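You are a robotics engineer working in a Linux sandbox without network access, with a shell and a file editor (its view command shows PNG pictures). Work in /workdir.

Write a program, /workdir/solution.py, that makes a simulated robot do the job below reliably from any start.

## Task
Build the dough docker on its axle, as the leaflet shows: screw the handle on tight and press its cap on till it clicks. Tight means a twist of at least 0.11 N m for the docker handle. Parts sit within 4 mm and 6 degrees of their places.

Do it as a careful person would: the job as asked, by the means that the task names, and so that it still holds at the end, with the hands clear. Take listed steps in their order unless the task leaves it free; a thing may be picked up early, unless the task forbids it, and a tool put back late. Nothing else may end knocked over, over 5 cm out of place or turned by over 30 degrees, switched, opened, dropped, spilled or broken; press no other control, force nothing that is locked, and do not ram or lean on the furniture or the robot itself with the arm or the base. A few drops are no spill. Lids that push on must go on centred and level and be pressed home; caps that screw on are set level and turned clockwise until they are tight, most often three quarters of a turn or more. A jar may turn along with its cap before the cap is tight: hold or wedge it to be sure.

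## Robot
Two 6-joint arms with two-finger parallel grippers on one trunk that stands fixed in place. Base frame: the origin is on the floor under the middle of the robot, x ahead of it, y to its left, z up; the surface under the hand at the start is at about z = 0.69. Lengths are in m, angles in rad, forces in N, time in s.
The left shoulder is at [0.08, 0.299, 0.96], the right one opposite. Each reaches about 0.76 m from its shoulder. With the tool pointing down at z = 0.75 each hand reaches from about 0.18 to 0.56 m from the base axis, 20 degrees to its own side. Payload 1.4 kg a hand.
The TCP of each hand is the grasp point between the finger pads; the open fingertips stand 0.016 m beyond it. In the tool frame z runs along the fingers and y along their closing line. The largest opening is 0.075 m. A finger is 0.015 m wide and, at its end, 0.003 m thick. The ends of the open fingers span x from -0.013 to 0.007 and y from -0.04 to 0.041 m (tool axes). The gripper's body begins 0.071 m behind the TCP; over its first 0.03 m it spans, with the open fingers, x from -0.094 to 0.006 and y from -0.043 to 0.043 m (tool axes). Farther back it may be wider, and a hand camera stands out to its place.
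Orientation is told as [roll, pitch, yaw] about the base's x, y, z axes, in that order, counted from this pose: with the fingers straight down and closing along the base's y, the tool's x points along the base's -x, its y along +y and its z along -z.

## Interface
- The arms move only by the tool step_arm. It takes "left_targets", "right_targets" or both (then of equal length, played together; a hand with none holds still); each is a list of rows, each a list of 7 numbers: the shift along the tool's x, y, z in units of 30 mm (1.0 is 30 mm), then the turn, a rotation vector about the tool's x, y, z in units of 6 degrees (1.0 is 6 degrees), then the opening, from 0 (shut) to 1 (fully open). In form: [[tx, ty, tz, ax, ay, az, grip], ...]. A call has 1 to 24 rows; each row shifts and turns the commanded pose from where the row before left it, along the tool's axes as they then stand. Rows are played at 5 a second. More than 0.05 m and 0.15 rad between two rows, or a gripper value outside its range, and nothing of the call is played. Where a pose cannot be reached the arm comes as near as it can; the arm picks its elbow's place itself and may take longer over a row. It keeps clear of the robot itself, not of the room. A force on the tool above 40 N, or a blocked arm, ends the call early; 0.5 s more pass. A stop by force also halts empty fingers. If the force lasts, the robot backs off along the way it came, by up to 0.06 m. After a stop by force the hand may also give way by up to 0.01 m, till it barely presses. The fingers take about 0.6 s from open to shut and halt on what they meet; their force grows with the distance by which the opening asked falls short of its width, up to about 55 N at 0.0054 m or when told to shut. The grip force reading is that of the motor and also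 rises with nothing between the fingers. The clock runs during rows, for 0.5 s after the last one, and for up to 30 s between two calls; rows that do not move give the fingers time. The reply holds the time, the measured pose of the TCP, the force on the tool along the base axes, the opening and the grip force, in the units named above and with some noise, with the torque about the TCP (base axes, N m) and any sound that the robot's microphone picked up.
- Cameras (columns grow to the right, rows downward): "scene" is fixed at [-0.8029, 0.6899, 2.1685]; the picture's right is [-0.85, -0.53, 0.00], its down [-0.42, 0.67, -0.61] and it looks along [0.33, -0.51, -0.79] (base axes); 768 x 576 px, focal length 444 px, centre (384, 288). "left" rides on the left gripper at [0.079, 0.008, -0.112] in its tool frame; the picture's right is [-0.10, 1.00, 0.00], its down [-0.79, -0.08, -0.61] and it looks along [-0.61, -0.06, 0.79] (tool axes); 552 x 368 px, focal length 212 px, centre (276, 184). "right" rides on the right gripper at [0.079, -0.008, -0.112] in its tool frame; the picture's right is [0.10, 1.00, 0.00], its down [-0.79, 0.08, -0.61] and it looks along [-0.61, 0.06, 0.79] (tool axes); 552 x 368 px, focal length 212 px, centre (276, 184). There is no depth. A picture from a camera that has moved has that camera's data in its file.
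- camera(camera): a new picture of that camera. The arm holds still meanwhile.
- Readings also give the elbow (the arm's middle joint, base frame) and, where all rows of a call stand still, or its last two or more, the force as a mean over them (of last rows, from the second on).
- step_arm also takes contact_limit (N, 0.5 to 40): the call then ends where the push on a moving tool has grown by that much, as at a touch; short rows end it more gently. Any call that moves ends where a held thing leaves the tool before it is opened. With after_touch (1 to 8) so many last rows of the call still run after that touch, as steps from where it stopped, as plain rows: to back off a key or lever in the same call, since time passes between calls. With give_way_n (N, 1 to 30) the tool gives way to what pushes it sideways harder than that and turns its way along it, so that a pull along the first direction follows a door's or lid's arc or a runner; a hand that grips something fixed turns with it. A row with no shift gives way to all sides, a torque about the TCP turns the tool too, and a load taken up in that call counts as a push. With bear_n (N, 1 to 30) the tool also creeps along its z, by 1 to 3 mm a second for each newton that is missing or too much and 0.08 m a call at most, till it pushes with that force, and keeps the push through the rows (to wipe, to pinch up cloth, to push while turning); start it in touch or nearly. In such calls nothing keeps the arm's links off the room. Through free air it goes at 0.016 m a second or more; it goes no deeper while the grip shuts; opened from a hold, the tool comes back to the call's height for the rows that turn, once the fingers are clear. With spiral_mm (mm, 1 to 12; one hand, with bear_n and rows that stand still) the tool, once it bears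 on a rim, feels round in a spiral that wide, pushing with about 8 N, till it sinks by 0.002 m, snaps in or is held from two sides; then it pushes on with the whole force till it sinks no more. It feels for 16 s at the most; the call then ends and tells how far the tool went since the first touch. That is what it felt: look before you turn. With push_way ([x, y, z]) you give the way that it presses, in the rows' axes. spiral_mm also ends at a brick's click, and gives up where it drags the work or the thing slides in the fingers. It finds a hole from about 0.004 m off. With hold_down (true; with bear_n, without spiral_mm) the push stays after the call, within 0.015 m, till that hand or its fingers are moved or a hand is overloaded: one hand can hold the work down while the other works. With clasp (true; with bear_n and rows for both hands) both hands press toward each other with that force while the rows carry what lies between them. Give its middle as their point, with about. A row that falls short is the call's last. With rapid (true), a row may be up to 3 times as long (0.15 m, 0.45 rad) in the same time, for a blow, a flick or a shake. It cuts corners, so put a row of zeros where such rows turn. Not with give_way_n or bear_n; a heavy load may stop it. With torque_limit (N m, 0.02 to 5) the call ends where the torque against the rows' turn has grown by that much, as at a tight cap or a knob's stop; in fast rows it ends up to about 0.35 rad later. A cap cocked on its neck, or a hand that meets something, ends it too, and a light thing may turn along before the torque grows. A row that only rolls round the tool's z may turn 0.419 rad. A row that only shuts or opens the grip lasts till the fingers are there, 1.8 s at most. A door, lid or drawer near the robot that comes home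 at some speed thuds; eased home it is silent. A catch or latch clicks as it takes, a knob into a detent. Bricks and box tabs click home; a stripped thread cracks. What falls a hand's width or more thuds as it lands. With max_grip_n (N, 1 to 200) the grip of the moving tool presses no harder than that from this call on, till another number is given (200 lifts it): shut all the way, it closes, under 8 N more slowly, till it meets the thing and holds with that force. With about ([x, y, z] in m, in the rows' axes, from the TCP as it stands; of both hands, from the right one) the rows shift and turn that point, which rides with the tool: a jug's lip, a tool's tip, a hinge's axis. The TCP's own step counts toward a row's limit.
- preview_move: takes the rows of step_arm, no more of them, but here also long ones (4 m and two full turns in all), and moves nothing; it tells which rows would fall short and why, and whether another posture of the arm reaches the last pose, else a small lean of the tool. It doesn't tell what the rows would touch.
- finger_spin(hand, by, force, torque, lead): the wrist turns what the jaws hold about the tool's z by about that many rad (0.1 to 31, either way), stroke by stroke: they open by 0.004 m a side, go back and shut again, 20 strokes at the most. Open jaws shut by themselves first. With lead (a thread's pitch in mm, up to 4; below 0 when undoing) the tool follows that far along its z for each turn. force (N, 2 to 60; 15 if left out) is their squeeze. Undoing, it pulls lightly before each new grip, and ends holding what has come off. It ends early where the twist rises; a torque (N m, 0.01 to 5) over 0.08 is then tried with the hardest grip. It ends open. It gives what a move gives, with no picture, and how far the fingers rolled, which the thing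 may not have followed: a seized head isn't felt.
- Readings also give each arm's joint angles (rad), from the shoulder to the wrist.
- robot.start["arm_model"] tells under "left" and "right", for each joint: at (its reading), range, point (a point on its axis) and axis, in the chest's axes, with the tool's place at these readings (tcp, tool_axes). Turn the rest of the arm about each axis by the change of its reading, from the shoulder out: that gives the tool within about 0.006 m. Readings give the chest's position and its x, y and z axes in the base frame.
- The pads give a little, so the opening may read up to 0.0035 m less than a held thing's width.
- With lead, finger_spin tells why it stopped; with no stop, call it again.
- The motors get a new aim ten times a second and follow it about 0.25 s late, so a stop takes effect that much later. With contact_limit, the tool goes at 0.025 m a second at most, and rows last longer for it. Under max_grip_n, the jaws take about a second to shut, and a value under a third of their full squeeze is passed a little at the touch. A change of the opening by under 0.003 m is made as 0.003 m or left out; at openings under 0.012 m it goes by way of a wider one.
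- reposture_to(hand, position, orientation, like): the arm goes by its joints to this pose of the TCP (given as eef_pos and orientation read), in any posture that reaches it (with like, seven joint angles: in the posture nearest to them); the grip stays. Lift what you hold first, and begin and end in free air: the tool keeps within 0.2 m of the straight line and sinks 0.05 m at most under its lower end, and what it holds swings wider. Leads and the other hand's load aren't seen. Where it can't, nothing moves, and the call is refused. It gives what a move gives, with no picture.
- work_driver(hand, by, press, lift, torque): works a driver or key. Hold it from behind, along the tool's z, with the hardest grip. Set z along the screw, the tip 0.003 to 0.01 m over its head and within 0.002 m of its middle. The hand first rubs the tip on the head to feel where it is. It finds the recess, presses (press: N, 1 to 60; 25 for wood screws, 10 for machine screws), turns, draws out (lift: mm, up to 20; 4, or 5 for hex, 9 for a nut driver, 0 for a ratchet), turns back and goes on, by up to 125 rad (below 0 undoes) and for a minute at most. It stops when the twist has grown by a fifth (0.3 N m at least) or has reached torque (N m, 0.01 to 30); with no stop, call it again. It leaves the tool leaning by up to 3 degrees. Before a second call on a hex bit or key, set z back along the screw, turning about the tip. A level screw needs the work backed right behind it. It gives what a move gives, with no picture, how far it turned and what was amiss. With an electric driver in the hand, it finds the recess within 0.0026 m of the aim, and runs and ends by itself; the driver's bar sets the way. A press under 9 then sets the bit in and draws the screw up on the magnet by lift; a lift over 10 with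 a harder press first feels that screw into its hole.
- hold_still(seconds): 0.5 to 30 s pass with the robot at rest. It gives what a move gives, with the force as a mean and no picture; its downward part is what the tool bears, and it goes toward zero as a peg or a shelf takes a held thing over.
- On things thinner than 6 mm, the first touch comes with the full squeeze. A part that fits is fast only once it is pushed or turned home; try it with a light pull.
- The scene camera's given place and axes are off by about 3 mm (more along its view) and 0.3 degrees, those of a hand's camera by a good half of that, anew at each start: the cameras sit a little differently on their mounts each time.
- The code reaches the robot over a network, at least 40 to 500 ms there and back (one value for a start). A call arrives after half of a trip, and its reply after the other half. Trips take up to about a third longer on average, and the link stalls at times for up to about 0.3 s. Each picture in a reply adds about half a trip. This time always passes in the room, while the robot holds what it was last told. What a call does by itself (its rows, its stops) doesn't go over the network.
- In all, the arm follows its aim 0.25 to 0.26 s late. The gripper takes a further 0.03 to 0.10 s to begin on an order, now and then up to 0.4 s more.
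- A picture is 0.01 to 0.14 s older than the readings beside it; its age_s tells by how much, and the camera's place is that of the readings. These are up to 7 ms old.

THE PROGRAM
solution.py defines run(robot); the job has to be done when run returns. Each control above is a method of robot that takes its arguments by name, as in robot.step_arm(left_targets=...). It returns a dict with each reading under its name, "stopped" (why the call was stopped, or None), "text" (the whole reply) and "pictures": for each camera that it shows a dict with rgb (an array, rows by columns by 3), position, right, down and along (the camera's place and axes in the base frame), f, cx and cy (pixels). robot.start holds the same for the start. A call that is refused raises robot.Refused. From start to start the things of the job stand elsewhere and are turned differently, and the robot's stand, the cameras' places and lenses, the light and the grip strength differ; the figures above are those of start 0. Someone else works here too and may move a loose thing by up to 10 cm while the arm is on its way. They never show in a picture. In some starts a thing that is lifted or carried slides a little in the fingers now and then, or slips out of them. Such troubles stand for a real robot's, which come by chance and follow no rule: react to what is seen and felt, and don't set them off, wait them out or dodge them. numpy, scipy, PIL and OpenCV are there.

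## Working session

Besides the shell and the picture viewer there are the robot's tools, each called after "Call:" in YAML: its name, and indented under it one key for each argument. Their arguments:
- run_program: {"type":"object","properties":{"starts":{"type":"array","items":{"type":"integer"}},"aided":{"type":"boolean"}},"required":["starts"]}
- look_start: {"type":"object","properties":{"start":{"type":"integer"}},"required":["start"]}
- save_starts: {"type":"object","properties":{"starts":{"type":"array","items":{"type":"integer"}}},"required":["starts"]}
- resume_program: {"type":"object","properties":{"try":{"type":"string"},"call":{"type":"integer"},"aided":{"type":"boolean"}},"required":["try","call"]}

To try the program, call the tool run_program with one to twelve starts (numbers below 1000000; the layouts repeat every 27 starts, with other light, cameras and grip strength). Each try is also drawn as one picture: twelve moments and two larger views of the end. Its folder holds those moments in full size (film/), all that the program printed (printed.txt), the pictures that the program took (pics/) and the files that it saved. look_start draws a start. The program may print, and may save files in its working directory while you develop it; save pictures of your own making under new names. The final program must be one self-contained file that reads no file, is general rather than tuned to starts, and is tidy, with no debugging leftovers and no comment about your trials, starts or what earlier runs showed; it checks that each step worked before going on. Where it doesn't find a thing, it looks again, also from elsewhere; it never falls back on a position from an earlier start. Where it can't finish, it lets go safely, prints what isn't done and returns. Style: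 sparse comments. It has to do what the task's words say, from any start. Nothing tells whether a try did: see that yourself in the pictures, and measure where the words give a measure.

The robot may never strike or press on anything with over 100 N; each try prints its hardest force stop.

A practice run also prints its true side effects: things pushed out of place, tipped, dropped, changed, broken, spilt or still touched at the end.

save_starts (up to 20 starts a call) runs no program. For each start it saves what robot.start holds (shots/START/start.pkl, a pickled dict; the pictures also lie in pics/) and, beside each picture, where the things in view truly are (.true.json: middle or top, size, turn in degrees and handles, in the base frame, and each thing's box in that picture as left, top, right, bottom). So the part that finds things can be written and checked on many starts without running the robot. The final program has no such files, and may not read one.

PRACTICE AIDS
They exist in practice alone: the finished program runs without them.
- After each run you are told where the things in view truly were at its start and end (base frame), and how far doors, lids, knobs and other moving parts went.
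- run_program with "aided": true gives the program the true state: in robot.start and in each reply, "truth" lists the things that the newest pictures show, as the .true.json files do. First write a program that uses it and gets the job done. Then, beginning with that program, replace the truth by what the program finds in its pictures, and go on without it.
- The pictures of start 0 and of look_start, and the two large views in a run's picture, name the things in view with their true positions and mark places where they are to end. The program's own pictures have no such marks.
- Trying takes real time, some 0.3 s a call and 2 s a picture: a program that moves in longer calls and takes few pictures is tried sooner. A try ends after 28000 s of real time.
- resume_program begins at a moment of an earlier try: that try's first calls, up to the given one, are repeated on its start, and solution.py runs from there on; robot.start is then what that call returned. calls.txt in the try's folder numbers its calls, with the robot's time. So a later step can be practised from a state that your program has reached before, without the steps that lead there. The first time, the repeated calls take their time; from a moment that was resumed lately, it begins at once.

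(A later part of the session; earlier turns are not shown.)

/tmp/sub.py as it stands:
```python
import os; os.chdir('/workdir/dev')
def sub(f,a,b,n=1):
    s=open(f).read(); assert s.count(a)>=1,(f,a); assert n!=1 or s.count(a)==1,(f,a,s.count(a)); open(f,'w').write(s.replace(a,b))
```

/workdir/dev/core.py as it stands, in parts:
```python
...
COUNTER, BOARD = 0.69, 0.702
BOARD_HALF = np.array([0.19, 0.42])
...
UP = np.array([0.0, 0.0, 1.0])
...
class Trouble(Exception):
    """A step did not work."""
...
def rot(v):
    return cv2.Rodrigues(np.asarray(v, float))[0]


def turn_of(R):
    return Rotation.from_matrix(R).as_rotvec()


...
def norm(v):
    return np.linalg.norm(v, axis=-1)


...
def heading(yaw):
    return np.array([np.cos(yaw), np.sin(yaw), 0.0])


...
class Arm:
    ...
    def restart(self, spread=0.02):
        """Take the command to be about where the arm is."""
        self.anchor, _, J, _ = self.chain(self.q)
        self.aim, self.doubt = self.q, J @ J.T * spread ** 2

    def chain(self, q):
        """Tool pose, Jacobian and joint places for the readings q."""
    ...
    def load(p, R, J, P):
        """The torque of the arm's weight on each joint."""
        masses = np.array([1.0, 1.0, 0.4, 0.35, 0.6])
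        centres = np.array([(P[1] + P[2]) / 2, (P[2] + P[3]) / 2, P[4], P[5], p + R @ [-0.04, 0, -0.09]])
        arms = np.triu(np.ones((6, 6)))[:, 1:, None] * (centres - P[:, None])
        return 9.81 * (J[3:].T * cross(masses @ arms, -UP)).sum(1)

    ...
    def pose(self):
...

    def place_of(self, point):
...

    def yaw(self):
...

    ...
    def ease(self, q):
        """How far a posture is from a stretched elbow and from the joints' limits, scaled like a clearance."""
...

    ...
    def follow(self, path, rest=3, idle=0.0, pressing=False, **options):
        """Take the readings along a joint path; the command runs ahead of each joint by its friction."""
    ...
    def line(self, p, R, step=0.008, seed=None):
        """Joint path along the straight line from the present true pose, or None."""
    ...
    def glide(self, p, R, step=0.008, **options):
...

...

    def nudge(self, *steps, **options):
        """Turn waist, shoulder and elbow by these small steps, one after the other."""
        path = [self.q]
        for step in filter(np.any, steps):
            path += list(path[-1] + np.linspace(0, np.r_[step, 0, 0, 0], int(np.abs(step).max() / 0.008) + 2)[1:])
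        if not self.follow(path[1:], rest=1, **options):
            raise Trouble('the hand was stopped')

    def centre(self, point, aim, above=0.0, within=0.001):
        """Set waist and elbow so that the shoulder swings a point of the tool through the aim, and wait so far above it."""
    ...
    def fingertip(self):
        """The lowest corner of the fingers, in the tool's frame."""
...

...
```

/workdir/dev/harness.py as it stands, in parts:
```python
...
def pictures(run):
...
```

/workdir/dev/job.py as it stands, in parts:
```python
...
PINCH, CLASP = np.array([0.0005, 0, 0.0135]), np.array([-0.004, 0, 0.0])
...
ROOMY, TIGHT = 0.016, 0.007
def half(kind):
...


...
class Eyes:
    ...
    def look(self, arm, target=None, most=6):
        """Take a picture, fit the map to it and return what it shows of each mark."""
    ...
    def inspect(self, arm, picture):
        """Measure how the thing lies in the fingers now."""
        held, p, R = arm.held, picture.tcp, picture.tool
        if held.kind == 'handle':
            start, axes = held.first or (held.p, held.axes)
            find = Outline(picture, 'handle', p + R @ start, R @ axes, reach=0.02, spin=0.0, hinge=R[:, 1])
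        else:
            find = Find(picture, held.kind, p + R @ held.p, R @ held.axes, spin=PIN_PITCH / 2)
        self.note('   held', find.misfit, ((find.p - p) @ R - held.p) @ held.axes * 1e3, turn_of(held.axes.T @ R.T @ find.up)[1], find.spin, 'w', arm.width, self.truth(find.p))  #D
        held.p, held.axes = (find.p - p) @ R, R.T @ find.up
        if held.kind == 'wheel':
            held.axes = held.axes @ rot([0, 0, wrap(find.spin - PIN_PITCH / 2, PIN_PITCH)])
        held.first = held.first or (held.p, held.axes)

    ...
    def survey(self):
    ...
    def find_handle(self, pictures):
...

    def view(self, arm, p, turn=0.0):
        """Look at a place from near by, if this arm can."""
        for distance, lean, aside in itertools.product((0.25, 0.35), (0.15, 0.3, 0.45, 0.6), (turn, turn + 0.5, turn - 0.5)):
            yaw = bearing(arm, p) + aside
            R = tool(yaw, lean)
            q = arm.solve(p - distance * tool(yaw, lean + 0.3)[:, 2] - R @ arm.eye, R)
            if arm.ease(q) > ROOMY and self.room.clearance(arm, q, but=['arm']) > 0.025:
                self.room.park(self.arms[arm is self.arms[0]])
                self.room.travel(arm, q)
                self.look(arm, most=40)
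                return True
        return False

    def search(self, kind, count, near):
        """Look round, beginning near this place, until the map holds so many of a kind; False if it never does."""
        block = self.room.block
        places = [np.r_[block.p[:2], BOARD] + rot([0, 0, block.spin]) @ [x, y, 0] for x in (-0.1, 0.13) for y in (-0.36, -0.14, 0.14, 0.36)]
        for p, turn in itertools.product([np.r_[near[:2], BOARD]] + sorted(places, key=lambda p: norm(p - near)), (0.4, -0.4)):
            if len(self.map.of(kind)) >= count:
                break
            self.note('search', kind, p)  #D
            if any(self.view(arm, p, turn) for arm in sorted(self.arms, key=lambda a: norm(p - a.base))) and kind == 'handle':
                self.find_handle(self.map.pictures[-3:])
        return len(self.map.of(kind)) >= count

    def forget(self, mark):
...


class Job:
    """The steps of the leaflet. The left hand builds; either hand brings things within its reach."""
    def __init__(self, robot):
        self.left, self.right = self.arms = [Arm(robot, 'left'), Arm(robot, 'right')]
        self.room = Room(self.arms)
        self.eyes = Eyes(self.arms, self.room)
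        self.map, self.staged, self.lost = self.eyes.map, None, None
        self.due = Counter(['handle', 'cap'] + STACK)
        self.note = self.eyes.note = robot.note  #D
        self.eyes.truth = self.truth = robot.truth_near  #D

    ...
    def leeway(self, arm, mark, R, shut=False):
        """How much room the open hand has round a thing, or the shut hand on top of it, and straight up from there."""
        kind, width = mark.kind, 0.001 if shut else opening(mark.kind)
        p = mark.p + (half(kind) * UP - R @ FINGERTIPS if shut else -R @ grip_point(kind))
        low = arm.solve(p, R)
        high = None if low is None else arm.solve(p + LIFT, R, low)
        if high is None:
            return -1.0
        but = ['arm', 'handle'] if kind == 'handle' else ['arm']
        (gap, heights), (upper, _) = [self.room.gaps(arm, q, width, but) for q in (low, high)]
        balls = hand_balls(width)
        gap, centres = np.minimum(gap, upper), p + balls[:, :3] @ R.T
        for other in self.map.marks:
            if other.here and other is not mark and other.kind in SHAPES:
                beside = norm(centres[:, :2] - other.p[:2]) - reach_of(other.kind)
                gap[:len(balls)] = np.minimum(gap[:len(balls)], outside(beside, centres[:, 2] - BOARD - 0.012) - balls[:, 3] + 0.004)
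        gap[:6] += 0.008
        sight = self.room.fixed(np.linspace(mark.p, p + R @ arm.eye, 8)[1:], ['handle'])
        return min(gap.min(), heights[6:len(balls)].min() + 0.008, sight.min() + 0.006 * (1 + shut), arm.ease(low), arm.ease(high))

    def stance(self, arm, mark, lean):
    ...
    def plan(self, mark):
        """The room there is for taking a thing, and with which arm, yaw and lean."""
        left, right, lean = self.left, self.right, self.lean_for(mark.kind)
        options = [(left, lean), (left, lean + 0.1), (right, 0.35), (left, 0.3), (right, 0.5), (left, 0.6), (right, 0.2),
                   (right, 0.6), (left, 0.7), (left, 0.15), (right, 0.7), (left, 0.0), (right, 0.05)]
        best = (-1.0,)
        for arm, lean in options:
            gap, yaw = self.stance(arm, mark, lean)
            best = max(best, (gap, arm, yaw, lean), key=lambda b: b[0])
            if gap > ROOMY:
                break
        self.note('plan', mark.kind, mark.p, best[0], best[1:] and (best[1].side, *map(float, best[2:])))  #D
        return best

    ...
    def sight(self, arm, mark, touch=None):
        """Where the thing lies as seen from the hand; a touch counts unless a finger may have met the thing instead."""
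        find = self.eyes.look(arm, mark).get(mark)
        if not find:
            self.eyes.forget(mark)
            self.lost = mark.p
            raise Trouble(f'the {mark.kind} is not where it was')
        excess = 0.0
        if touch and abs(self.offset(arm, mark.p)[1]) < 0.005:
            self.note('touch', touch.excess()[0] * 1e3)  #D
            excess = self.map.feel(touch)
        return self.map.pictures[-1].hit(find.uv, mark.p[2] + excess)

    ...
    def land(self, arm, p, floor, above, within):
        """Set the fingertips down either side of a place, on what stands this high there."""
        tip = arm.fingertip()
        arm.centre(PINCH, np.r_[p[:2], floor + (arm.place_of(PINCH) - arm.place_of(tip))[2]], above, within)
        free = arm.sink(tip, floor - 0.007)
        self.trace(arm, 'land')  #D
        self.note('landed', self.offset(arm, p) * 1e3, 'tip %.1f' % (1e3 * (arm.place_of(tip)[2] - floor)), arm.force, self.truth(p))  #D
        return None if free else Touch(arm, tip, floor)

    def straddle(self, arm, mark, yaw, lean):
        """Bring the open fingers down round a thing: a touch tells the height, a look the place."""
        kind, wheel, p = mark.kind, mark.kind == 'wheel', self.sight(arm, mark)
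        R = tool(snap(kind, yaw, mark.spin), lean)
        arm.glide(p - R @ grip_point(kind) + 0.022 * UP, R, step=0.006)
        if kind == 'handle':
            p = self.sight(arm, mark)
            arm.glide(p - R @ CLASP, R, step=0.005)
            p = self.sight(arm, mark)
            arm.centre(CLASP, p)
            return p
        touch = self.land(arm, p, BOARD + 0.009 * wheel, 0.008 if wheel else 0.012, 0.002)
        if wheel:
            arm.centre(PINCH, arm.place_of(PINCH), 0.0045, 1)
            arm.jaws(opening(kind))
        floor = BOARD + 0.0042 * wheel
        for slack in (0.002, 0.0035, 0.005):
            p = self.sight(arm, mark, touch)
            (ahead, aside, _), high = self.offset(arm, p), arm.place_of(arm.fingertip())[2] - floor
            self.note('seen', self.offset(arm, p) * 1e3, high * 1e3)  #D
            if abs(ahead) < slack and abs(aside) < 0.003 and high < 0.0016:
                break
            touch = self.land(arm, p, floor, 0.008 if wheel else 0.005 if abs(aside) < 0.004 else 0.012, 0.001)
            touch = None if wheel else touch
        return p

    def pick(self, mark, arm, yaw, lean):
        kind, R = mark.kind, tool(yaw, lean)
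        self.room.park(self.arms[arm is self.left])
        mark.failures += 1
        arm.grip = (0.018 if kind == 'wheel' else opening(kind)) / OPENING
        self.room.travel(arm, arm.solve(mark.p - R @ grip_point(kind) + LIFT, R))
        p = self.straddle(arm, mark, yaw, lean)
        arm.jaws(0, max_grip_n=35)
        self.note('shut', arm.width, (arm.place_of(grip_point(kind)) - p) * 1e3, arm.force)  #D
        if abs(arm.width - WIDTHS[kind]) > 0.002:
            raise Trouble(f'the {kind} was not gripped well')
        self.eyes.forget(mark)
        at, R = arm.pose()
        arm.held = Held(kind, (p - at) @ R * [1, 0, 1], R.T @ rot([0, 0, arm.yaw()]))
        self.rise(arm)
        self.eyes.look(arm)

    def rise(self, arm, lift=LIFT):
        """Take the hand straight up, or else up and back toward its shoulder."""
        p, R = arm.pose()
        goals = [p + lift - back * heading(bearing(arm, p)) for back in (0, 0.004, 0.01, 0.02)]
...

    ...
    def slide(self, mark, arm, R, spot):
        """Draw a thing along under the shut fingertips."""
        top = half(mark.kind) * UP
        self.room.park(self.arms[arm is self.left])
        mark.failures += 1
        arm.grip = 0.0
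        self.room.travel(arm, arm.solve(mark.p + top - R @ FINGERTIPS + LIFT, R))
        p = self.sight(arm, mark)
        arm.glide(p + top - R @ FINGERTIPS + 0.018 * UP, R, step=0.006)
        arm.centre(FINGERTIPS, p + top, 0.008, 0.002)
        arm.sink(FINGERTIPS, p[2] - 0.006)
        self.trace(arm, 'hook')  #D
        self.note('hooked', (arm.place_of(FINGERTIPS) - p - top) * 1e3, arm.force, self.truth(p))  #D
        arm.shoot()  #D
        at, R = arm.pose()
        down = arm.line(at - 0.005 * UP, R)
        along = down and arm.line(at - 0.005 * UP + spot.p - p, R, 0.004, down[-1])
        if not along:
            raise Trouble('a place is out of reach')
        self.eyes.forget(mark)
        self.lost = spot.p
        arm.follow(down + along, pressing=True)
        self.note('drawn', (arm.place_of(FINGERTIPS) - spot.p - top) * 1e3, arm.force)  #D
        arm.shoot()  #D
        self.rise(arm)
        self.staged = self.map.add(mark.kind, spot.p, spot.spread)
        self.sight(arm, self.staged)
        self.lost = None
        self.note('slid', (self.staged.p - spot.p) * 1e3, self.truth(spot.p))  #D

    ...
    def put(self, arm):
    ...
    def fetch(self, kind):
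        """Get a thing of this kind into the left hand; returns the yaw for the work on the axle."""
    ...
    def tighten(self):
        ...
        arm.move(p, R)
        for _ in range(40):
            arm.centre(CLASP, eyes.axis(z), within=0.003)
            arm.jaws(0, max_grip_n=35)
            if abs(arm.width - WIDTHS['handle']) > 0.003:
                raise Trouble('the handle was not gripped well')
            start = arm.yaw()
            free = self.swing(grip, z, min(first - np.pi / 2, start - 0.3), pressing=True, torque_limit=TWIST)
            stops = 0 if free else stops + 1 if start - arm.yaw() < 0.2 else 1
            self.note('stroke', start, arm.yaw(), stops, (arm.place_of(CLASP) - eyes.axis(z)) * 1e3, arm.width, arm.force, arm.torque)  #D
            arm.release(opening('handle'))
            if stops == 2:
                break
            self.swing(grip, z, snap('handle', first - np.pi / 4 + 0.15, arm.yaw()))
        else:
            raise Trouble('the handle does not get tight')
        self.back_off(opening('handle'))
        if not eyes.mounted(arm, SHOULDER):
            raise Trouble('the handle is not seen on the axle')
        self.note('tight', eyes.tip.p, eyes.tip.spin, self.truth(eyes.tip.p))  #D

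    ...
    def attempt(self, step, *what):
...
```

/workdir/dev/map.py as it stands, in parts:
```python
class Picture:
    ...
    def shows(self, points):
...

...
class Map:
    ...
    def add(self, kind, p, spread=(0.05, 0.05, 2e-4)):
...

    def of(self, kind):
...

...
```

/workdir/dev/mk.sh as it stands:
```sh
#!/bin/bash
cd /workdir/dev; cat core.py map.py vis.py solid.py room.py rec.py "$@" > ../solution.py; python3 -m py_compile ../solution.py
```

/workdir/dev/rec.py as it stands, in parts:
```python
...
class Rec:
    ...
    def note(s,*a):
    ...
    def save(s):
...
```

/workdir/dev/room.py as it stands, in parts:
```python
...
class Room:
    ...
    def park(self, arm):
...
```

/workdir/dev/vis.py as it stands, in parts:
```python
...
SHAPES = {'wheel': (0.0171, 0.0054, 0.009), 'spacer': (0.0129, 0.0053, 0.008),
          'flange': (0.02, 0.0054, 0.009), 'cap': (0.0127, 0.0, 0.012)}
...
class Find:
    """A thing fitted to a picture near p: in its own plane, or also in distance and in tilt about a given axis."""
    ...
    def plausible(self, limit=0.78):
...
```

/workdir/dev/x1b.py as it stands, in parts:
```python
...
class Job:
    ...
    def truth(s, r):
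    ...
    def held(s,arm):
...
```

```bash
cd /workdir/dev; cp job.py job_v4.py; PYTHONPATH=/tmp python3 - <<'E'
from sub import *
# held sanity
sub('job.py',"""        held.p, held.axes = (find.p - p) @ R, R.T @ find.up
""","""        if find.misfit > 0.93:
            return
        held.p, held.axes = (find.p - p) @ R, R.T @ find.up
""")
# rim finder
sub('job.py',"""    def view(self, arm, p, turn=0.0):""","""    def find_tipped(self, picture):
        \"\"\"Mark a wheel that hangs over the board's rim, if the picture shows one.\"\"\"
        block, best = self.room.block, (0.64, None)
        for k in range(4):
            out, along = heading(block.spin + k * np.pi / 2), heading(block.spin + (k + 1) * np.pi / 2)
            (depth, length), up = np.roll(BOARD_HALF, k), rot(0.43 * along)
            for p in np.r_[block.p[:2], BOARD + 0.001] + (depth + 0.01) * out + np.outer(np.arange(-length, length, 0.024), along):
                distance = norm(picture.p - p)
                if picture.shows(p) and distance < 0.36 and (picture.p - p) @ up[:, 2] > 0.1 * distance:
                    find = Find(picture, 'wheel', p, up, reach=0.013)
                    if find.plausible(0.82) and all(norm(m.p - find.p) > 0.03 for m in self.map.marks if m.here):
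                        best = min(best, (find.misfit - 0.3 * np.log(find.colour.sum() / find.ground.sum()), find), key=lambda b: b[0])
        if best[1]:
            self.note('   tipped', best[0], best[1].p, self.truth(best[1].p))  #D
            self.map.add('wheel', np.r_[best[1].p[:2], BOARD + 0.001], (0.006, 0.006, 0.001)).up = best[1].up

    def view(self, arm, p, turn=0.0):""")
sub('job.py',"""            if any(self.view(arm, p, turn) for arm in sorted(self.arms, key=lambda a: norm(p - a.base))) and kind == 'handle':
                self.find_handle(self.map.pictures[-3:])
""","""            if not any(self.view(arm, p, turn) for arm in sorted(self.arms, key=lambda a: norm(p - a.base))):
                continue
            if kind == 'handle':
                self.find_handle(self.map.pictures[-3:])
            if kind == 'wheel' and len(self.map.of(kind)) < count:
                self.find_tipped(self.map.pictures[-1])
""")
# drift + misses
sub('core.py',"""    def nudge(self""","""    def drift(self, q):
        \"\"\"How far the fingers go along their closing line for each unit that the shoulder lowers them.\"\"\"
        _, R, J, _ = self.chain(q)
        return abs(J[:2, 1] @ R[:2, 1] / J[2, 1]) + 1e-6

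    def nudge(self""")
sub('job.py',"""        return min(gap.min(), heights[6:len(balls)].min() + 0.008, sight.min() + 0.006 * (1 + shut), arm.ease(low), arm.ease(high))
""","""        gap = min(gap.min(), heights[6:len(balls)].min() + 0.008, sight.min() + 0.006 * (1 + shut), arm.ease(low), arm.ease(high),
                  max(0.027 - 0.012 * arm.drift(low), 0.012), 0.022)
        misses = sum(a is arm and norm(at - mark.p) < 0.02 and norm(turn_of(axes.T @ R)) < 0.3 for a, at, axes in self.misses)
        return gap * 0.7 ** misses if gap > 0 else gap
""")
sub('job.py',"""        self.map, self.staged, self.lost = self.eyes.map, None, None
""","""        self.map, self.staged, self.lost = self.eyes.map, None, None
        self.misses, self.turned = [], 0.0
""")
sub('job.py',"""        best = (-1.0,)
        for arm, lean in options:
""","""        best = (-1.0,)
        for arm, lean in options * bool(mark.up[2, 2] > 0.99):
""")
sub('job.py',"""        tip = arm.fingertip()
        arm.centre(PINCH, np.r_[p[:2], floor + (arm.place_of(PINCH) - arm.place_of(tip))[2]], above, within)
""","""        tip, R, low = arm.fingertip(), arm.pose()[1], 0.004 / arm.drift(arm.q)
        aim = np.r_[p[:2], floor + (arm.place_of(PINCH) - arm.place_of(tip))[2]]
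        if low < above:
            arm.glide(aim + above * UP - R @ PINCH, R, step=0.004)
            arm.glide(aim + low * UP - R @ PINCH, R, step=0.003)
        arm.centre(PINCH, aim, min(above, low), within)
""")
sub('job.py',"""            touch = None if wheel else touch
        return p
""","""            touch = None if wheel else touch
        if arm.place_of(arm.fingertip())[2] > BOARD + 0.007:
            raise Trouble(f'the fingers do not get down beside the {kind}')
        return p
""")
sub('job.py',"""        mark.failures += 1
        arm.grip = (0.018""","""        self.misses.append((arm, mark.p.copy(), R))
        mark.failures += 1
        arm.grip = (0.018""")
sub('job.py',"""        self.eyes.forget(mark)
        at, R = arm.pose()
        arm.held""","""        self.eyes.forget(mark)
        self.misses.pop()
        at, R = arm.pose()
        arm.held""")
sub('job.py',"""        top = half(mark.kind) * UP
        self.room.park(self.arms[arm is self.left])
""","""        top = half(mark.kind) * mark.up[:, 2]
        self.room.park(self.arms[arm is self.left])
        self.misses.append((arm, mark.p.copy(), R))
""")
sub('job.py',"""        down = arm.line(at - 0.005 * UP, R)
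        along = down and arm.line(at - 0.005 * UP + spot.p - p, R, 0.004, down[-1])
        if not along:
            raise Trouble('a place is out of reach')
        self.eyes.forget(mark)
        self.lost = spot.p
        arm.follow(down + along, pressing=True)
""","""        self.eyes.forget(mark)
        self.lost = spot.p
        arm.glide(at + spot.p - p, R, step=0.004, pressing=True, bear_n=2, push_way=[float(x) for x in -R[2]])
        arm.restart()
""")
sub('job.py',"""        self.rise(arm)
        self.staged = self.map.add(mark.kind, spot.p, spot.spread)
        self.sight(arm, self.staged)
        self.lost = None
        self.note('slid', (self.staged.p - spot.p) * 1e3, self.truth(spot.p))  #D
""","""        self.rise(arm)
        self.eyes.look(arm)
        self.note('slid', self.truth(spot.p))  #D
""")
# tighten
sub('job.py',"""            stops = 0 if free else stops + 1 if start - arm.yaw() < 0.2 else 1
""","""            self.turned += start - arm.yaw()
            deep = self.turned > 6 * np.pi
            stops = stops * deep if free else stops + 1
""")
sub('job.py',"""            if stops == 2:
""","""            if stops >= (2 if deep else 4):
""")
E
cat > x7.py <<'E'


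def run(robot):
    robot = Rec(robot)
    job = Job(robot); eyes = job.eyes
    try:
        eyes.survey()
        for kind, count in job.due.items():
            eyes.search(kind, count, eyes.tip.p)
        for m in job.map.marks: job.note(m.kind, m.hits, m.here, m.p, m.spin, job.truth(m.p))
        marks = [m for m in job.map.marks if m.here and m.kind in SHAPES]
        gaps = [job.plan(m)[0] for m in marks]
        for gap, mark in sorted(zip(gaps, marks), key=lambda t: t[0])[:2]:
            if gap > ROOMY: break
            job.note('HARD', mark.kind, mark.p, gap)
            hidden = [m for m in job.map.of(mark.kind) if m is not mark]
            kind = mark.kind
            for m in hidden: m.kind = 'gone'
            job.due[kind] = 1
            def one():
                job.fetch(kind); job.note('FETCHED'); job.put(job.left)
            real = job.map.match
            def match(picture, finds):
                for f in finds:
                    if f.kind == kind and any(norm(f.p - m.p) < 0.015 for m in hidden): f.kind = 'gone'
                return real(picture, finds)
            job.map.match = match
            job.attempt(one)
            job.map.match = real
            for m in hidden: m.kind = kind
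    except Exception:
        import traceback; robot.note(traceback.format_exc())
    robot.note('END'); robot.save(); print(' ' * 2500)
E
./mk.sh job.py x7.py; grep -n "def follow" -A3 core.py
```

```text
248:    def follow(self, path, rest=3, idle=0.0, pressing=False, **options):
249-        """Take the readings along a joint path; the command runs ahead of each joint by its friction."""
250-        aims, last, turned, way = [], self.q, self.q, np.full(6, idle)
251-        for q in path:
```

Call:
run_program:
  starts: [8,10,21,5,12,26]
  aided: true

```text
start 8: the program ran to its end; ended at 276 s after 102 calls; force stops 0; side effects: dd wheel2 is still touched; picture: runs/024_start8/film.png
truly, at the start (base frame, m): end flange middle [0.254, 0.175, 0.706], turned -90.0 degrees; pin wheel middle [0.49, 0.227, 0.706], turned 62.0 degrees; spacer ring middle [0.469, 0.03, 0.706], turned -56.0 degrees; pin wheel middle [0.564, 0.419, 0.701], turned -125.0 degrees; spacer ring middle [0.459, -0.04, 0.706], turned -22.0 degrees; pin wheel middle [0.274, 0.446, 0.706], turned 34.0 degrees; spacer ring middle [0.474, -0.11, 0.706], turned 12.0 degrees; pin wheel middle [0.251, 0.351, 0.706], turned -52.0 degrees; spacer ring middle [0.346, 0.004, 0.706], turned 150.0 degrees; pin wheel middle [0.384, 0.365, 0.706], turned 63.0 degrees; spacer ring middle [0.379, -0.05, 0.706], turned 80.0 degrees; pin wheel middle [0.37, 0.533, 0.706], turned 89.0 degrees; spacer ring middle [0.394, -0.12, 0.706], turned 114.0 degrees; pin wheel middle [0.37, 0.214, 0.706], turned -139.0 degrees; end flange middle [0.254, 0.095, 0.706], turned 148.0 degrees; docker handle middle [0.434, -0.185, 0.737], turned -90.0 degrees
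truly, at the end (base frame, m): pin wheel middle [0.49, 0.227, 0.706], turned 62.0 degrees; pin wheel middle [0.493, 0.414, 0.759], turned -123.0 degrees; pin wheel middle [0.274, 0.446, 0.706], turned 34.0 degrees; spacer ring middle [0.474, -0.11, 0.706], turned 12.0 degrees; pin wheel middle [0.384, 0.365, 0.706], turned 63.0 degrees; pin wheel middle [0.37, 0.533, 0.706], turned 89.0 degrees; docker handle middle [0.434, -0.185, 0.737], turned -90.0 degrees; docker axle middle [0.359, 0.14, 0.81], turned -90.0 degrees; long wooden board middle [0.359, 0.14, 0.718], turned -90.0 degrees; docker leaflet middle [0.666, 0.123, 0.823], turned -88.0 degrees; floured tray middle [0.459, -0.502, 0.707], turned -89.0 degrees

start 10: the program ran to its end; ended at 370 s after 161 calls; force stops 0; side effects: dd wheel2 is still touched; picture: runs/024_start10/film.png
truly, at the start (base frame, m): end flange middle [0.354, 0.025, 0.706], turned -90.0 degrees; pin wheel middle [0.395, 0.134, 0.706], turned -137.0 degrees; spacer ring middle [0.569, -0.12, 0.706], turned -56.0 degrees; pin wheel middle [0.664, 0.301, 0.701], turned 109.0 degrees; spacer ring middle [0.559, -0.19, 0.706], turned -22.0 degrees; pin wheel middle [0.542, 0.321, 0.706], turned -93.0 degrees; spacer ring middle [0.574, -0.26, 0.706], turned 12.0 degrees; pin wheel middle [0.436, 0.334, 0.706], turned 173.0 degrees; spacer ring middle [0.489, -0.082, 0.706], turned -74.0 degrees; pin wheel middle [0.441, 0.228, 0.706], turned 19.0 degrees; spacer ring middle [0.479, -0.2, 0.706], turned 80.0 degrees; pin wheel middle [0.286, 0.144, 0.706], turned 148.0 degrees; spacer ring middle [0.494, -0.27, 0.706], turned 114.0 degrees; pin wheel middle [0.566, 0.239, 0.706], turned 166.0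 degrees; end flange middle [0.354, -0.055, 0.706], turned 148.0 degrees; docker handle middle [0.534, -0.335, 0.737], turned -90.0 degrees
truly, at the end (base frame, m): end flange middle [0.354, 0.025, 0.706], turned -90.0 degrees; pin wheel middle [0.395, 0.134, 0.706], turned -137.0 degrees; spacer ring middle [0.569, -0.12, 0.706], turned -56.0 degrees; pin wheel middle [0.627, 0.299, 0.755], turned 106.0 degrees; spacer ring middle [0.559, -0.19, 0.706], turned -22.0 degrees; pin wheel middle [0.542, 0.321, 0.706], turned -93.0 degrees; spacer ring middle [0.574, -0.26, 0.706], turned 12.0 degrees; pin wheel middle [0.436, 0.334, 0.706], turned 173.0 degrees; spacer ring middle [0.433, -0.073, 0.706], turned -74.0 degrees; spacer ring middle [0.479, -0.2, 0.706], turned 80.0 degrees; pin wheel middle [0.286, 0.144, 0.706], turned 148.0 degrees; spacer ring middle [0.494, -0.27, 0.706], turned 114.0 degrees; pin wheel middle [0.566, 0.239, 0.706], turned 166.0 degrees; end flange middle [0.354, -0.055, 0.706], turned 148.0 degrees; docker handle middle [0.534, -0.335, 0.737], turned -90.0 degrees; handle cap middle [0.442, -0.157, 0.708], turned 95.0 degrees

start 21: the program ran to its end; ended at 266 s after 103 calls; force stops 0; side effects: dd wheel6 is still touched; picture: runs/024_start21/film.png
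truly, at the start (base frame, m): end flange middle [0.354, 0.025, 0.706], turned -90.0 degrees; pin wheel middle [0.336, 0.189, 0.706], turned 172.0 degrees; spacer ring middle [0.569, -0.12, 0.706], turned -56.0 degrees; pin wheel middle [0.543, 0.047, 0.706], turned -80.0 degrees; spacer ring middle [0.559, -0.19, 0.706], turned -22.0 degrees; pin wheel middle [0.452, 0.397, 0.706], turned 174.0 degrees; spacer ring middle [0.574, -0.26, 0.706], turned 12.0 degrees; pin wheel middle [0.38, 0.308, 0.706], turned 102.0 degrees; spacer ring middle [0.422, -0.092, 0.706], turned 82.0 degrees; pin wheel middle [0.484, 0.215, 0.706], turned 63.0 degrees; spacer ring middle [0.479, -0.2, 0.706], turned 80.0 degrees; pin wheel middle [0.653, 0.312, 0.705], turned -59.0 degrees; spacer ring middle [0.494, -0.27, 0.706], turned 114.0 degrees; pin wheel middle [0.298, 0.104, 0.706], turned -30.0 degrees; end flange middle [0.354, -0.055, 0.706], turned 148.0 degrees; docker handle middle [0.534, -0.335, 0.737], turned -90.0 degrees
truly, at the end (base frame, m): end flange middle [0.354, 0.025, 0.706], turned -90.0 degrees; pin wheel middle [0.336, 0.189, 0.706], turned 172.0 degrees; spacer ring middle [0.569, -0.12, 0.706], turned -56.0 degrees; pin wheel middle [0.543, 0.047, 0.706], turned -80.0 degrees; spacer ring middle [0.559, -0.19, 0.706], turned -22.0 degrees; pin wheel middle [0.452, 0.397, 0.706], turned 174.0 degrees; spacer ring middle [0.574, -0.26, 0.706], turned 12.0 degrees; pin wheel middle [0.38, 0.308, 0.706], turned 102.0 degrees; spacer ring middle [0.422, -0.092, 0.706], turned 82.0 degrees; pin wheel middle [0.484, 0.215, 0.706], turned 63.0 degrees; spacer ring middle [0.479, -0.2, 0.706], turned 80.0 degrees; pin wheel middle [0.607, 0.311, 0.761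], turned -54.0 degrees; spacer ring middle [0.494, -0.27, 0.706], turned 114.0 degrees; pin wheel middle [0.298, 0.104, 0.706], turned -30.0 degrees; end flange middle [0.354, -0.055, 0.706], turned 148.0 degrees; docker handle middle [0.534, -0.335, 0.737], turned -90.0 degrees

start 5: the program ran to its end; ended at 259 s after 91 calls; force stops 0; side effects: none; picture: runs/024_start5/film.png
truly, at the start (base frame, m): end flange middle [0.304, 0.175, 0.706], turned -90.0 degrees; pin wheel middle [0.564, 0.284, 0.706], turned 18.0 degrees; spacer ring middle [0.519, 0.03, 0.706], turned -56.0 degrees; pin wheel middle [0.553, 0.4, 0.706], turned -122.0 degrees; spacer ring middle [0.509, -0.04, 0.706], turned -22.0 degrees; pin wheel middle [0.406, 0.462, 0.706], turned -53.0 degrees; spacer ring middle [0.524, -0.11, 0.706], turned 12.0 degrees; pin wheel middle [0.424, 0.236, 0.706], turned 5.0 degrees; spacer ring middle [0.373, 0.028, 0.706], turned 30.0 degrees; pin wheel middle [0.356, 0.367, 0.706], turned -155.0 degrees; spacer ring middle [0.429, -0.05, 0.706], turned 80.0 degrees; pin wheel middle [0.463, 0.552, 0.706], turned -168.0 degrees; spacer ring middle [0.444, -0.12, 0.706], turned 114.0 degrees; pin wheel middle [0.316, 0.253, 0.706], turned 74.0 degrees; end flange middle [0.304, 0.095, 0.706], turned 148.0 degrees; docker handle middle [0.484, -0.185, 0.737], turned -90.0 degrees
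truly, at the end (base frame, m): pin wheel middle [0.564, 0.284, 0.706], turned 18.0 degrees; spacer ring middle [0.519, 0.03, 0.706], turned -56.0 degrees; pin wheel middle [0.553, 0.4, 0.706], turned -122.0 degrees; pin wheel middle [0.406, 0.462, 0.706], turned -53.0 degrees; spacer ring middle [0.524, -0.11, 0.706], turned 12.0 degrees; pin wheel middle [0.424, 0.236, 0.706], turned 5.0 degrees; pin wheel middle [0.356, 0.367, 0.706], turned -155.0 degrees; pin wheel middle [0.463, 0.552, 0.706], turned -168.0 degrees; docker handle middle [0.484, -0.185, 0.737], turned -90.0 degrees; handle cap middle [0.47, 0.28, 0.708], turned 152.0 degrees; docker axle middle [0.409, 0.14, 0.81], turned -90.0 degrees; long wooden board middle [0.409, 0.14, 0.718], turned -90.0 degrees; docker leaflet middle [0.722, 0.118, 0.823], turned -90.0 degrees; floured tray middle [0.515, -0.529, 0.707], turned -88.0 degrees

start 12: the program ran to its end; ended at 340 s after 125 calls; force stops 0; side effects: dd wheel7 is still touched; picture: runs/024_start12/film.png
truly, at the start (base frame, m): end flange middle [0.254, 0.225, 0.706], turned -90.0 degrees; pin wheel middle [0.481, 0.341, 0.706], turned -160.0 degrees; spacer ring middle [0.469, 0.08, 0.706], turned -56.0 degrees; pin wheel middle [0.246, 0.465, 0.706], turned -57.0 degrees; spacer ring middle [0.459, 0.01, 0.706], turned -22.0 degrees; pin wheel middle [0.513, 0.531, 0.706], turned 25.0 degrees; spacer ring middle [0.474, -0.06, 0.706], turned 12.0 degrees; pin wheel middle [0.523, 0.443, 0.706], turned 174.0 degrees; spacer ring middle [0.397, 0.068, 0.706], turned -27.0 degrees; pin wheel middle [0.349, 0.428, 0.706], turned -21.0 degrees; spacer ring middle [0.379, 0.0, 0.706], turned 80.0 degrees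; pin wheel middle [0.339, 0.547, 0.706], turned 73.0 degrees; spacer ring middle [0.394, -0.07, 0.706], turned 114.0 degrees; pin wheel middle [0.2, 0.344, 0.706], turned -20.0 degrees; end flange middle [0.254, 0.145, 0.706], turned 148.0 degrees; docker handle middle [0.434, -0.135, 0.737], turned -90.0 degrees
truly, at the end (base frame, m): end flange middle [0.254, 0.225, 0.706], turned -90.0 degrees; pin wheel middle [0.481, 0.341, 0.706], turned -160.0 degrees; spacer ring middle [0.469, 0.08, 0.706], turned -56.0 degrees; pin wheel middle [0.246, 0.465, 0.706], turned -57.0 degrees; spacer ring middle [0.459, 0.01, 0.706], turned -22.0 degrees; pin wheel middle [0.513, 0.531, 0.706], turned 25.0 degrees; spacer ring middle [0.474, -0.06, 0.706], turned 12.0 degrees; pin wheel middle [0.523, 0.443, 0.706], turned 174.0 degrees; pin wheel middle [0.349, 0.428, 0.706], turned -21.0 degrees; pin wheel middle [0.339, 0.547, 0.706], turned 73.0 degrees; pin wheel middle [0.292, 0.332, 0.761], turned -27.0 degrees; end flange middle [0.254, 0.145, 0.706], turned 148.0 degrees; docker handle middle [0.434, -0.135, 0.737], turned -90.0 degrees; docker axle middle [0.359, 0.19, 0.81], turned -90.0 degrees; long wooden board middle [0.359, 0.19, 0.718], turned -90.0 degrees; floured tray middle [0.449, -0.464, 0.707], turned -90.0 degrees

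start 26: the program ran to its end; ended at 255 s after 80 calls; force stops 0; side effects: dd spacer4 is still touched; picture: runs/024_start26/film.png
truly, at the start (base frame, m): end flange middle [0.354, 0.175, 0.706], turned -90.0 degrees; pin wheel middle [0.48, 0.265, 0.706], turned 8.0 degrees; spacer ring middle [0.569, 0.03, 0.706], turned -56.0 degrees; pin wheel middle [0.34, 0.251, 0.706], turned -40.0 degrees; spacer ring middle [0.559, -0.04, 0.706], turned -22.0 degrees; pin wheel middle [0.591, 0.225, 0.706], turned 94.0 degrees; spacer ring middle [0.574, -0.11, 0.706], turned 12.0 degrees; pin wheel middle [0.521, 0.55, 0.706], turned 168.0 degrees; spacer ring middle [0.512, 0.128, 0.706], turned -82.0 degrees; pin wheel middle [0.507, 0.36, 0.706], turned 129.0 degrees; spacer ring middle [0.479, -0.05, 0.706], turned 80.0 degrees; pin wheel middle [0.632, 0.515, 0.706], turned -178.0 degrees; spacer ring middle [0.494, -0.12, 0.706], turned 114.0 degrees; pin wheel middle [0.373, 0.425, 0.706], turned -53.0 degrees; end flange middle [0.354, 0.095, 0.706], turned 148.0 degrees; docker handle middle [0.534, -0.185, 0.737], turned -90.0 degrees
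truly, at the end (base frame, m): pin wheel middle [0.48, 0.265, 0.706], turned 8.0 degrees; spacer ring middle [0.569, 0.03, 0.706], turned -56.0 degrees; spacer ring middle [0.559, -0.04, 0.706], turned -22.0 degrees; pin wheel middle [0.591, 0.225, 0.706], turned 94.0 degrees; spacer ring middle [0.574, -0.11, 0.706], turned 12.0 degrees; spacer ring middle [0.559, 0.154, 0.76], turned -83.0 degrees; spacer ring middle [0.479, -0.05, 0.706], turned 80.0 degrees; spacer ring middle [0.494, -0.12, 0.706], turned 114.0 degrees; pin wheel middle [0.373, 0.425, 0.706], turned -53.0 degrees; docker handle middle [0.534, -0.185, 0.737], turned -90.0 degrees; docker axle middle [0.459, 0.14, 0.81], turned -90.0 degrees; long wooden board middle [0.459, 0.14, 0.718], turned -90.0 degrees; docker leaflet middle [0.76, 0.14, 0.823], turned -90.0 degrees; floured tray middle [0.553, -0.503, 0.707], turned -88.0 degrees
```

```bash
cd /workdir; for s in 8 10 21 5 12 26; do echo "== $s"; grep "search\|tipped\|HARD\|slide plan\|hooked\|drawn\|slid \|TROUBLE\|shut\|FETCHED\|STOP\|Error\|landed" runs/024_start$s/notes.txt | sed 's/  */ /g' | cut -c1-150; done; tail -22 runs/024_start8/notes.txt
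```

```text
== 8
[37] search wheel [0.361 0.1371 0.702 ]
[40] search wheel [0.361 0.1371 0.702 ]
[42] search wheel [0.2601 0.2762 0.702 ]
[45] search wheel [0.2601 0.2762 0.702 ]
[48] search wheel [ 0.262 -0.0037 0.702 ]
[52] search wheel [ 0.262 -0.0037 0.702 ]
[54] search wheel [0.4901 0.2778 0.702 ]
[58] search wheel [0.4901 0.2778 0.702 ]
[60] tipped 0.5573 [0.5699 0.4155 0.6983] TRUE wheel d=[ 5.9 -3.5 -2.7] yaw -125.0 tilt 22
[60] HARD wheel [0.5699 0.4155 0.703 ] -1.0
[60] slide plan [0.5699 0.4155 0.703 ] 0.02 ('left', array([ 0.4242, 0.0961, -0.9004]), array([-0.09 , 0. , 0.0035]))
[68] hooked [ 0.879 0.1034 -5.4929] [-1.6 -0.4 3.7] TRUE wheel d=[ 4.1 -4.7 2. ] yaw -125.0 tilt 22
[71] drawn [46.9052 2.3485 -3.34 ] [2.4 0.1 3.1]
[75] slid TRUE wheel d=[-15.1 0.5 0.5] yaw -123.0 tilt 0
[90] landed [1.8169 0.2934 9.5884] tip 0.4 [-2.7 0. 5.9] TRUE wheel d=[ 6.3 -3.1 0.5] yaw -123.0 tilt 0
[98] landed [-1.2691 -0.7772 3.7546] tip -0.6 [-1.8 0.2 5.7] TRUE wheel d=[ 6.7 -2.7 0.5] yaw -123.0 tilt 0
[100] shut 0.0323 [ 2.3731 -0.0819 4.9557] [-2.3 0.2 8.2]
[102] FETCHED
 job.fetch(kind); job.note('FETCHED'); job.put(job.left)
KeyError: 'gone'
== 10
[37] search wheel [ 0.4566 -0.0104 0.702 ]
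[40] search wheel [ 0.4566 -0.0104 0.702 ]
[42] search wheel [ 0.3561 -0.1507 0.702 ]
[45] search wheel [ 0.3561 -0.1507 0.702 ]
[47] search wheel [0.353 0.1293 0.702 ]
[52] search wheel [0.353 0.1293 0.702 ]
[54] search wheel [ 0.5861 -0.1482 0.702 ]
[59] tipped 0.5881 [ 0.6733 -0.041 0.6931] TRUE ring d=[104.3 79. -12.9] yaw -56.0 tilt 0
[59] HARD wheel [ 0.6733 -0.041 0.703 ] -1.0
[59] slide plan [ 0.6733 -0.041 0.703 ] 0.0074 ('right', array([ 0.5981, 0.4937, -0.6313]), array([-0.12 , 0. , 0.0035]))
[78] hooked [ -5.2064 5.6578 -10.7184] [-5.9 -1.7 3.6] TRUE ring d=[101.5 78.3 -3.1] yaw -56.0 tilt 0
[81] drawn [41.7357 11.0051 -5.3075] [ 3.5 -0.6 5. ]
[85] slid TRUE ring d=[-15.7 79. 0.5] yaw -56.0 tilt 0
[85] search wheel [ 0.5533 -0.041 0.702 ]
[88] search wheel [ 0.5533 -0.041 0.702 ]
[90] search wheel [ 0.586 -0.1477 0.702 ]
[92] search wheel [ 0.586 -0.1477 0.702 ]
[94] search wheel [0.5829 0.1323 0.702 ]
[99] tipped 0.6205 [0.6563 0.3062 0.7009] TRUE wheel d=[-7.7 5.2 -0.1] yaw 109.0 tilt 21
[99] slide plan [0.6563 0.3062 0.703 ] 0.02 ('left', array([ 0.6442, 0.0066, -0.7648]), array([-0.06 , 0. , 0.0035]))
[111] hooked [ 6.217 -0.3139 -8.9667] [-2.8 -0.1 5.5] TRUE wheel d=[-7.7 5.5 2. ] yaw 109.0 tilt 21
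[113] drawn [50.8605 -0.1357 -6.7801] [ 3.2 -0.1 3.7]
[117] slid TRUE wheel d=[-32.7 5.2 0.5] yaw 108.0 tilt 0
[117] search wheel [0.5963 0.3062 0.702 ]
[131] landed [-1.4162 1.3078 6.3248] tip -2.9 [-3.4 -0.5 5.5] TRUE wheel d=[-5.4 4. 0.5] yaw 108.0 tilt 0
[157] landed [ 1.9449 -1.8187 4.2298] tip -0.5 [-0.2 -1. 6. ] TRUE wheel d=[-3.6 4.5 0.3] yaw 106.0 tilt 0
[159] shut 0.0319 [ 2.9058 -1.5241 3.9741] [-2.9 0.7 6.2]
 job.fetch(kind); job.note('FETCHED'); job.put(job.left)
KeyError: 'gone'
== 21
[37] search wheel [ 0.4599 -0.0085 0.702 ]
[40] search wheel [ 0.4599 -0.0085 0.702 ]
[42] search wheel [ 0.3602 -0.1487 0.702 ]
[45] search wheel [ 0.3602 -0.1487 0.702 ]
[47] search wheel [0.3593 0.1313 0.702 ]
[52] search wheel [0.3593 0.1313 0.702 ]
[54] search wheel [ 0.5902 -0.1479 0.702 ]
[59] search wheel [ 0.5902 -0.1479 0.702 ]
[61] search wheel [0.5893 0.1321 0.702 ]
[66] tipped 0.5912 [0.6538 0.3154 0.7045] TRUE wheel d=[ 0.8 3.4 -0.5] yaw -59.0 tilt 30
[66] HARD wheel [0.6538 0.3154 0.703 ] -1.0
[66] slide plan [0.6538 0.3154 0.703 ] 0.02 ('left', array([ 0.644 , 0.0168, -0.7648]), array([-0.06 , 0. , 0.0035]))
[75] hooked [-1.121 -1.4576 -3.4145] [-2.7 -0.4 5. ] TRUE wheel d=[ 2.6 3.4 -3. ] yaw -55.0 tilt 8
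[77] drawn [30.9686 -2.2046 -6.3749] [ 2.9 -0.6 2.7]
[82] slid TRUE wheel d=[-15.2 4.4 0.5] yaw -55.0 tilt 0
[90] landed [-1.3316 -1.5712 7.9861] tip -1.4 [-3.2 -1. 5.4] TRUE wheel d=[-1.9 2.8 0.5] yaw -55.0 tilt 0
[99] landed [ 0.0386 -0.4185 3.3832] tip -1.3 [-2.1 0. 4.5] TRUE wheel d=[1.6 2.7 0.4] yaw -54.0 tilt 0
[101] shut 0.0325 [ 4.8421 -1.2099 4.7793] [-1.7 -0.1 6.6]
[103] FETCHED
 job.fetch(kind); job.note('FETCHED'); job.put(job.left)
KeyError: 'gone'
== 5
[36] HARD cap [0.4713 0.1689 0.708 ] 0.0122
[36] slide plan [0.4713 0.1689 0.708 ] 0.02 ('left', array([-0.2386, -0.4507, -0.8602]), array([0.02 , 0.0346, 0. ]))
[44] hooked [-0.1866 0.5412 -0.176 ] [-0.8 -0.5 4.9] TRUE wheel d=[ 46.7 -66.8 2. ] yaw 5.0 tilt 0
[46] drawn [ -0.18 -4.6147 -11.6496] [-3.2 -0.9 2.4]
[50] slid TRUE wheel d=[ 67.3 -32.5 2. ] yaw 5.0 tilt 0
[50] search cap [0.4913 0.2035 0.702 ]
[53] slide plan [0.4726 0.1709 0.708 ] 0.02 ('left', array([-0.3276, -0.1266, -0.9363]), array([ 0.02 , 0.0346, -0. ]))
[62] hooked [ 0.2285 1.2179 -2.3496] [-2.5 1.3 5.9] TRUE wheel d=[ 48.8 -65.2 2. ] yaw 5.0 tilt 0
[64] drawn [ 1.3304 -1.1489 -12.8654] [-3.8 0.5 2.6]
[68] slid TRUE wheel d=[ 68.6 -30.4 2. ] yaw 5.0 tilt 0
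[78] landed [ 1.4448 -0.4224 -1.1424] tip -0.9 [-0.3 1. 4.5] TRUE wheel d=[ 54.5 -56.8 2. ] yaw 5.0 tilt 0
[80] shut 0.0245 [ 1.7406 -3.2101 -0.6827] [-0.5 0.6 5.1]
[82] FETCHED
== 12
[37] search wheel [0.3629 0.1863 0.702 ]
[40] search wheel [0.3629 0.1863 0.702 ]
[42] search wheel [0.2592 0.0488 0.702 ]
[45] search wheel [0.2592 0.0488 0.702 ]
[47] search wheel [0.2651 0.3287 0.702 ]
[50] search wheel [0.2651 0.3287 0.702 ]
[53] search wheel [0.4891 0.044 0.702 ]
[56] search wheel [0.4891 0.044 0.702 ]
[58] search wheel [0.495 0.3239 0.702 ]
[61] search wheel [0.495 0.3239 0.702 ]
[63] search wheel [ 0.2546 -0.1712 0.702 ]
[67] search wheel [ 0.2546 -0.1712 0.702 ]
[69] search wheel [0.2697 0.5487 0.702 ]
[73] search wheel [0.2697 0.5487 0.702 ]
[75] HARD wheel [0.2049 0.3424 0.7065] -0.0226
[75] slide plan [0.2049 0.3424 0.7065] 0.012 ('left', array([-0.585 , -0.0592, -0.8089]), array([ 0.1039, 0.06 , -0. ]))
[94] hooked [-37.6896 -0.7308 -9.6447] [0.4 0.4 1. ] TRUE wheel d=[-92.3 9.1 0.5] yaw -27.0 tilt 0
[97] drawn [-51.4699 -4.0168 -7.4994] [-2. -1. 3.3]
[101] slid TRUE wheel d=[-40.2 -25.6 0.5] yaw -21.0 tilt 0
[112] landed [-2.548 2.1379 8.0344] tip -1.3 [-0.5 -0.1 6.4] TRUE wheel d=[ 4.9 -3. 0.6] yaw -27.0 tilt 0
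[121] landed [-0.3592 0.3239 3.707 ] tip -1.1 [-0.8 0.6 7.4] TRUE wheel d=[ 6.5 -1.4 -0.5] yaw -28.0 tilt 1
[123] shut 0.0317 [1.8259 0.656 4.3721] [-2.8 0.4 13.3]
[125] FETCHED
 job.fetch(kind); job.note('FETCHED'); job.put(job.left)
KeyError: 'gone'
== 26
[35] search spacer [0.4617 0.1399 0.702 ]
[38] search spacer [0.4617 0.1399 0.702 ]
[41] search spacer [0.3615 0.2803 0.702 ]
[43] search spacer [0.3615 0.2803 0.702 ]
[45] search spacer [0.36 0.0003 0.702 ]
[47] search spacer [0.36 0.0003 0.702 ]
[49] search spacer [0.5915 0.2791 0.702 ]
[52] search spacer [0.5915 0.2791 0.702 ]
[54] HARD spacer [0.5146 0.128 0.706 ] -0.0031
[54] slide plan [0.5146 0.128 0.706 ] 0.0081 ('left', array([ 0.0306, -0.509 , -0.8602]), array([0.052, 0.03 , 0. ]))
[62] hooked [-1.8168 1.3365 -4.8322] [-1.4 -0.4 4.3] TRUE ring d=[ 1.9 -1.2 -0. ] yaw -82.0 tilt 0
[64] drawn [-2.201 -7.9175 -2.9582] [-3.9 -0.9 2.1]
[68] slid TRUE ring d=[6.6 5. 0. ] yaw -85.0 tilt 0
[76] landed [-1.9661 -0.5428 -1.5633] tip -2.6 [-1.7 1.7 6.9] TRUE ring d=[ 1.8 -1. 0. ] yaw -85.0 tilt 0
[78] shut 0.0242 [0.613 0.5217 0.8061] [-2.6 0.9 5.9]
[80] FETCHED
 job.fetch(kind); job.note('FETCHED'); job.put(job.left)
KeyError: 'gone'
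    job.attempt(one)
    ~~~~~~~~~~~^^^^^
  File "solution.py", line 1877, in attempt
    return step(*what)
  File "solution.py", line 1928, in one
    job.fetch(kind); job.note('FETCHED'); job.put(job.left)
                                          ~~~~~~~^^^^^^^^^^
  File "solution.py", line 1638, in put
    mark, yaw = self.free_spot(arm)
                ~~~~~~~~~~~~~~^^^^^
  File "solution.py", line 1618, in free_spot
    spots = spots[norm((spots - mark.p)[:, :2]) > radius_of(held.kind) + (0.08 if mark is block else radius_of(mark.kind) + 0.022)]
                                                                                                     ~~~~~~~~~^^^^^^^^^^^
  File "solution.py", line 1142, in radius_of
    return 0.018 if kind == 'handle' else reach_of(kind)
                                          ~~~~~~~~^^^^^^
  File "solution.py", line 605, in reach_of
    return PIN_RADIUS if kind == 'wheel' else SHAPES[kind][0]
                                              ~~~~~~^^^^^^
KeyError: 'gone'

[102] END
```

```bash
cd /workdir; cat > /tmp/t32.py <<'E'
import pickle,sys,numpy as np
L=pickle.load(open('/workdir/runs/%s/log.pkl'%sys.argv[1],'rb'))
for i in range(int(sys.argv[2]),int(sys.argv[3])+1):
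    n,kw,r=L[i]
    if n=='camera': print(i,'camera'); continue
    k=[x for x in kw if x.endswith('_targets')][0]; s=k[:-8]; R=np.array(kw[k])
    print(i,len(R),(R[:,:3].sum(0)*30).round(1),{a:b for a,b in kw.items() if a!=k and a!='push_way'},r['clock'],r[s+'_eef_pos'],r[s+'_contact_force'],[l for l in r['text'].split('\n') if not l.startswith(('clock','left_','right_','chest'))][:2])
E
python3 /tmp/t32.py 024_start8 67 74 | cut -c1-400; python3 /tmp/t32.py 024_start5 44 48 | cut -c1-400; sed -n '/slide plan/,/slid /p' runs/024_start12/notes.txt | cut -c1-420
```

```text
67 3 [ 0.3 -0.4  2.2] {} 217.1 [0.5625, 0.4178, 0.7141] [-0.8, 0.0, 3.8] ["left joints allow a turn about the tool's z of: [2.094, -2.094]"]
68 4 [1.4 0.  1.9] {} 218.6 [0.5626, 0.4176, 0.7138] [-1.6, -0.4, 3.7] ["left joints allow a turn about the tool's z of: [2.094, -2.094]"]
69 camera
70 24 [ 41.4  18.  -64.3] {'bear_n': 2} 224.4 [0.5219, 0.4216, 0.7182] [4.4, -0.2, 4.1] ["left joints allow a turn about the tool's z of: [1.92, -2.094]"]
71 4 [ 3.5  0.7 -1.6] {'bear_n': 2} 225.9 [0.5169, 0.4216, 0.7185] [2.4, 0.1, 3.1] ["left joints allow a turn about the tool's z of: [1.92, -2.094]"]
72 camera
73 12 [-48.7  -1.7 -55.1] {} 229.3 [0.4906, 0.4163, 0.7552] [0.2, 0.2, -1.6] ["left joints allow a turn about the tool's z of: [1.92, -2.094]"]
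74 10 [-25.1  -2.9  -0.3] {} 232.0 [0.5152, 0.4199, 0.7728] [2.3, 0.5, -0.7] ["left joints allow a turn about the tool's z of: [1.92, -2.094]"]
44 4 [ 3.8 -2.2  6.8] {} 139.8 [0.4798, 0.1664, 0.7286] [-0.8, -0.5, 4.9] ["left joints allow a turn about the tool's z of: [0.698, -3.491]"]
45 camera
46 16 [ 24.2  28.8 -34.8] {'bear_n': 2} 144.3 [0.502, 0.1994, 0.7169] [-3.2, -0.9, 2.4] ["left joints allow a turn about the tool's z of: [0.698, -3.491]"]
47 camera
48 12 [-38.1 -11.4 -64.6] {} 147.9 [0.4994, 0.1999, 0.7582] [0.0, 0.0, 0.0] ["left joints allow a turn about the tool's z of: [0.698, -3.491]"]
[75] slide plan [0.2049 0.3424 0.7065] 0.012 ('left', array([-0.585 , -0.0592, -0.8089]), array([ 0.1039,  0.06  , -0.    ]))
[78]    solid block 0.6046 [-4.5 -1. ]
[78]    target 0.5206 (np.True_, array([-2.0289,  1.2238]))
[78] look left 2 2 1.337
[94] hook (0.3 -37.1 18.6) (0.4 -2.7 10.7) (0.4 -2.1 10.6) (0.4 0.1 10.5) 17.9/0/0.5/[-5.5 -0.2] 15.6/3/-0.3/[-4.4 -0.2] 13.0/2/1.3/[-4.4 -0.2] 10.5/1/0.6/[-5.1 -0.2] 7.7/0/0.7/[-5.2 -0.2] 5.4/2/1.0/[-4.9 -0.2] 3.1/0/1.0/[-5.2 -0.2] 2.6/13/3.4/[-2.2 -0.1] 2.6/6/4.2/[-3.0 -0.1] 2.7/3/2.9/[-4.4 -0.0] 2.7/7/3.0/[-4.6 -0.0] 0.9/0/1.0/[-6.5 -0.3]
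[94] hooked [-37.6896  -0.7308  -9.6447] [0.4 0.4 1. ] TRUE wheel d=[-92.3   9.1   0.5] yaw -27.0 tilt 0
[97] drawn [-51.4699  -4.0168  -7.4994] [-2.  -1.   3.3]
[101]    new wheel [0.3026 0.3274 0.7065] 0.6031
[101] look left 3 3 2.2707
[101] slid TRUE wheel d=[-40.2 -25.6   0.5] yaw -21.0 tilt 0
```

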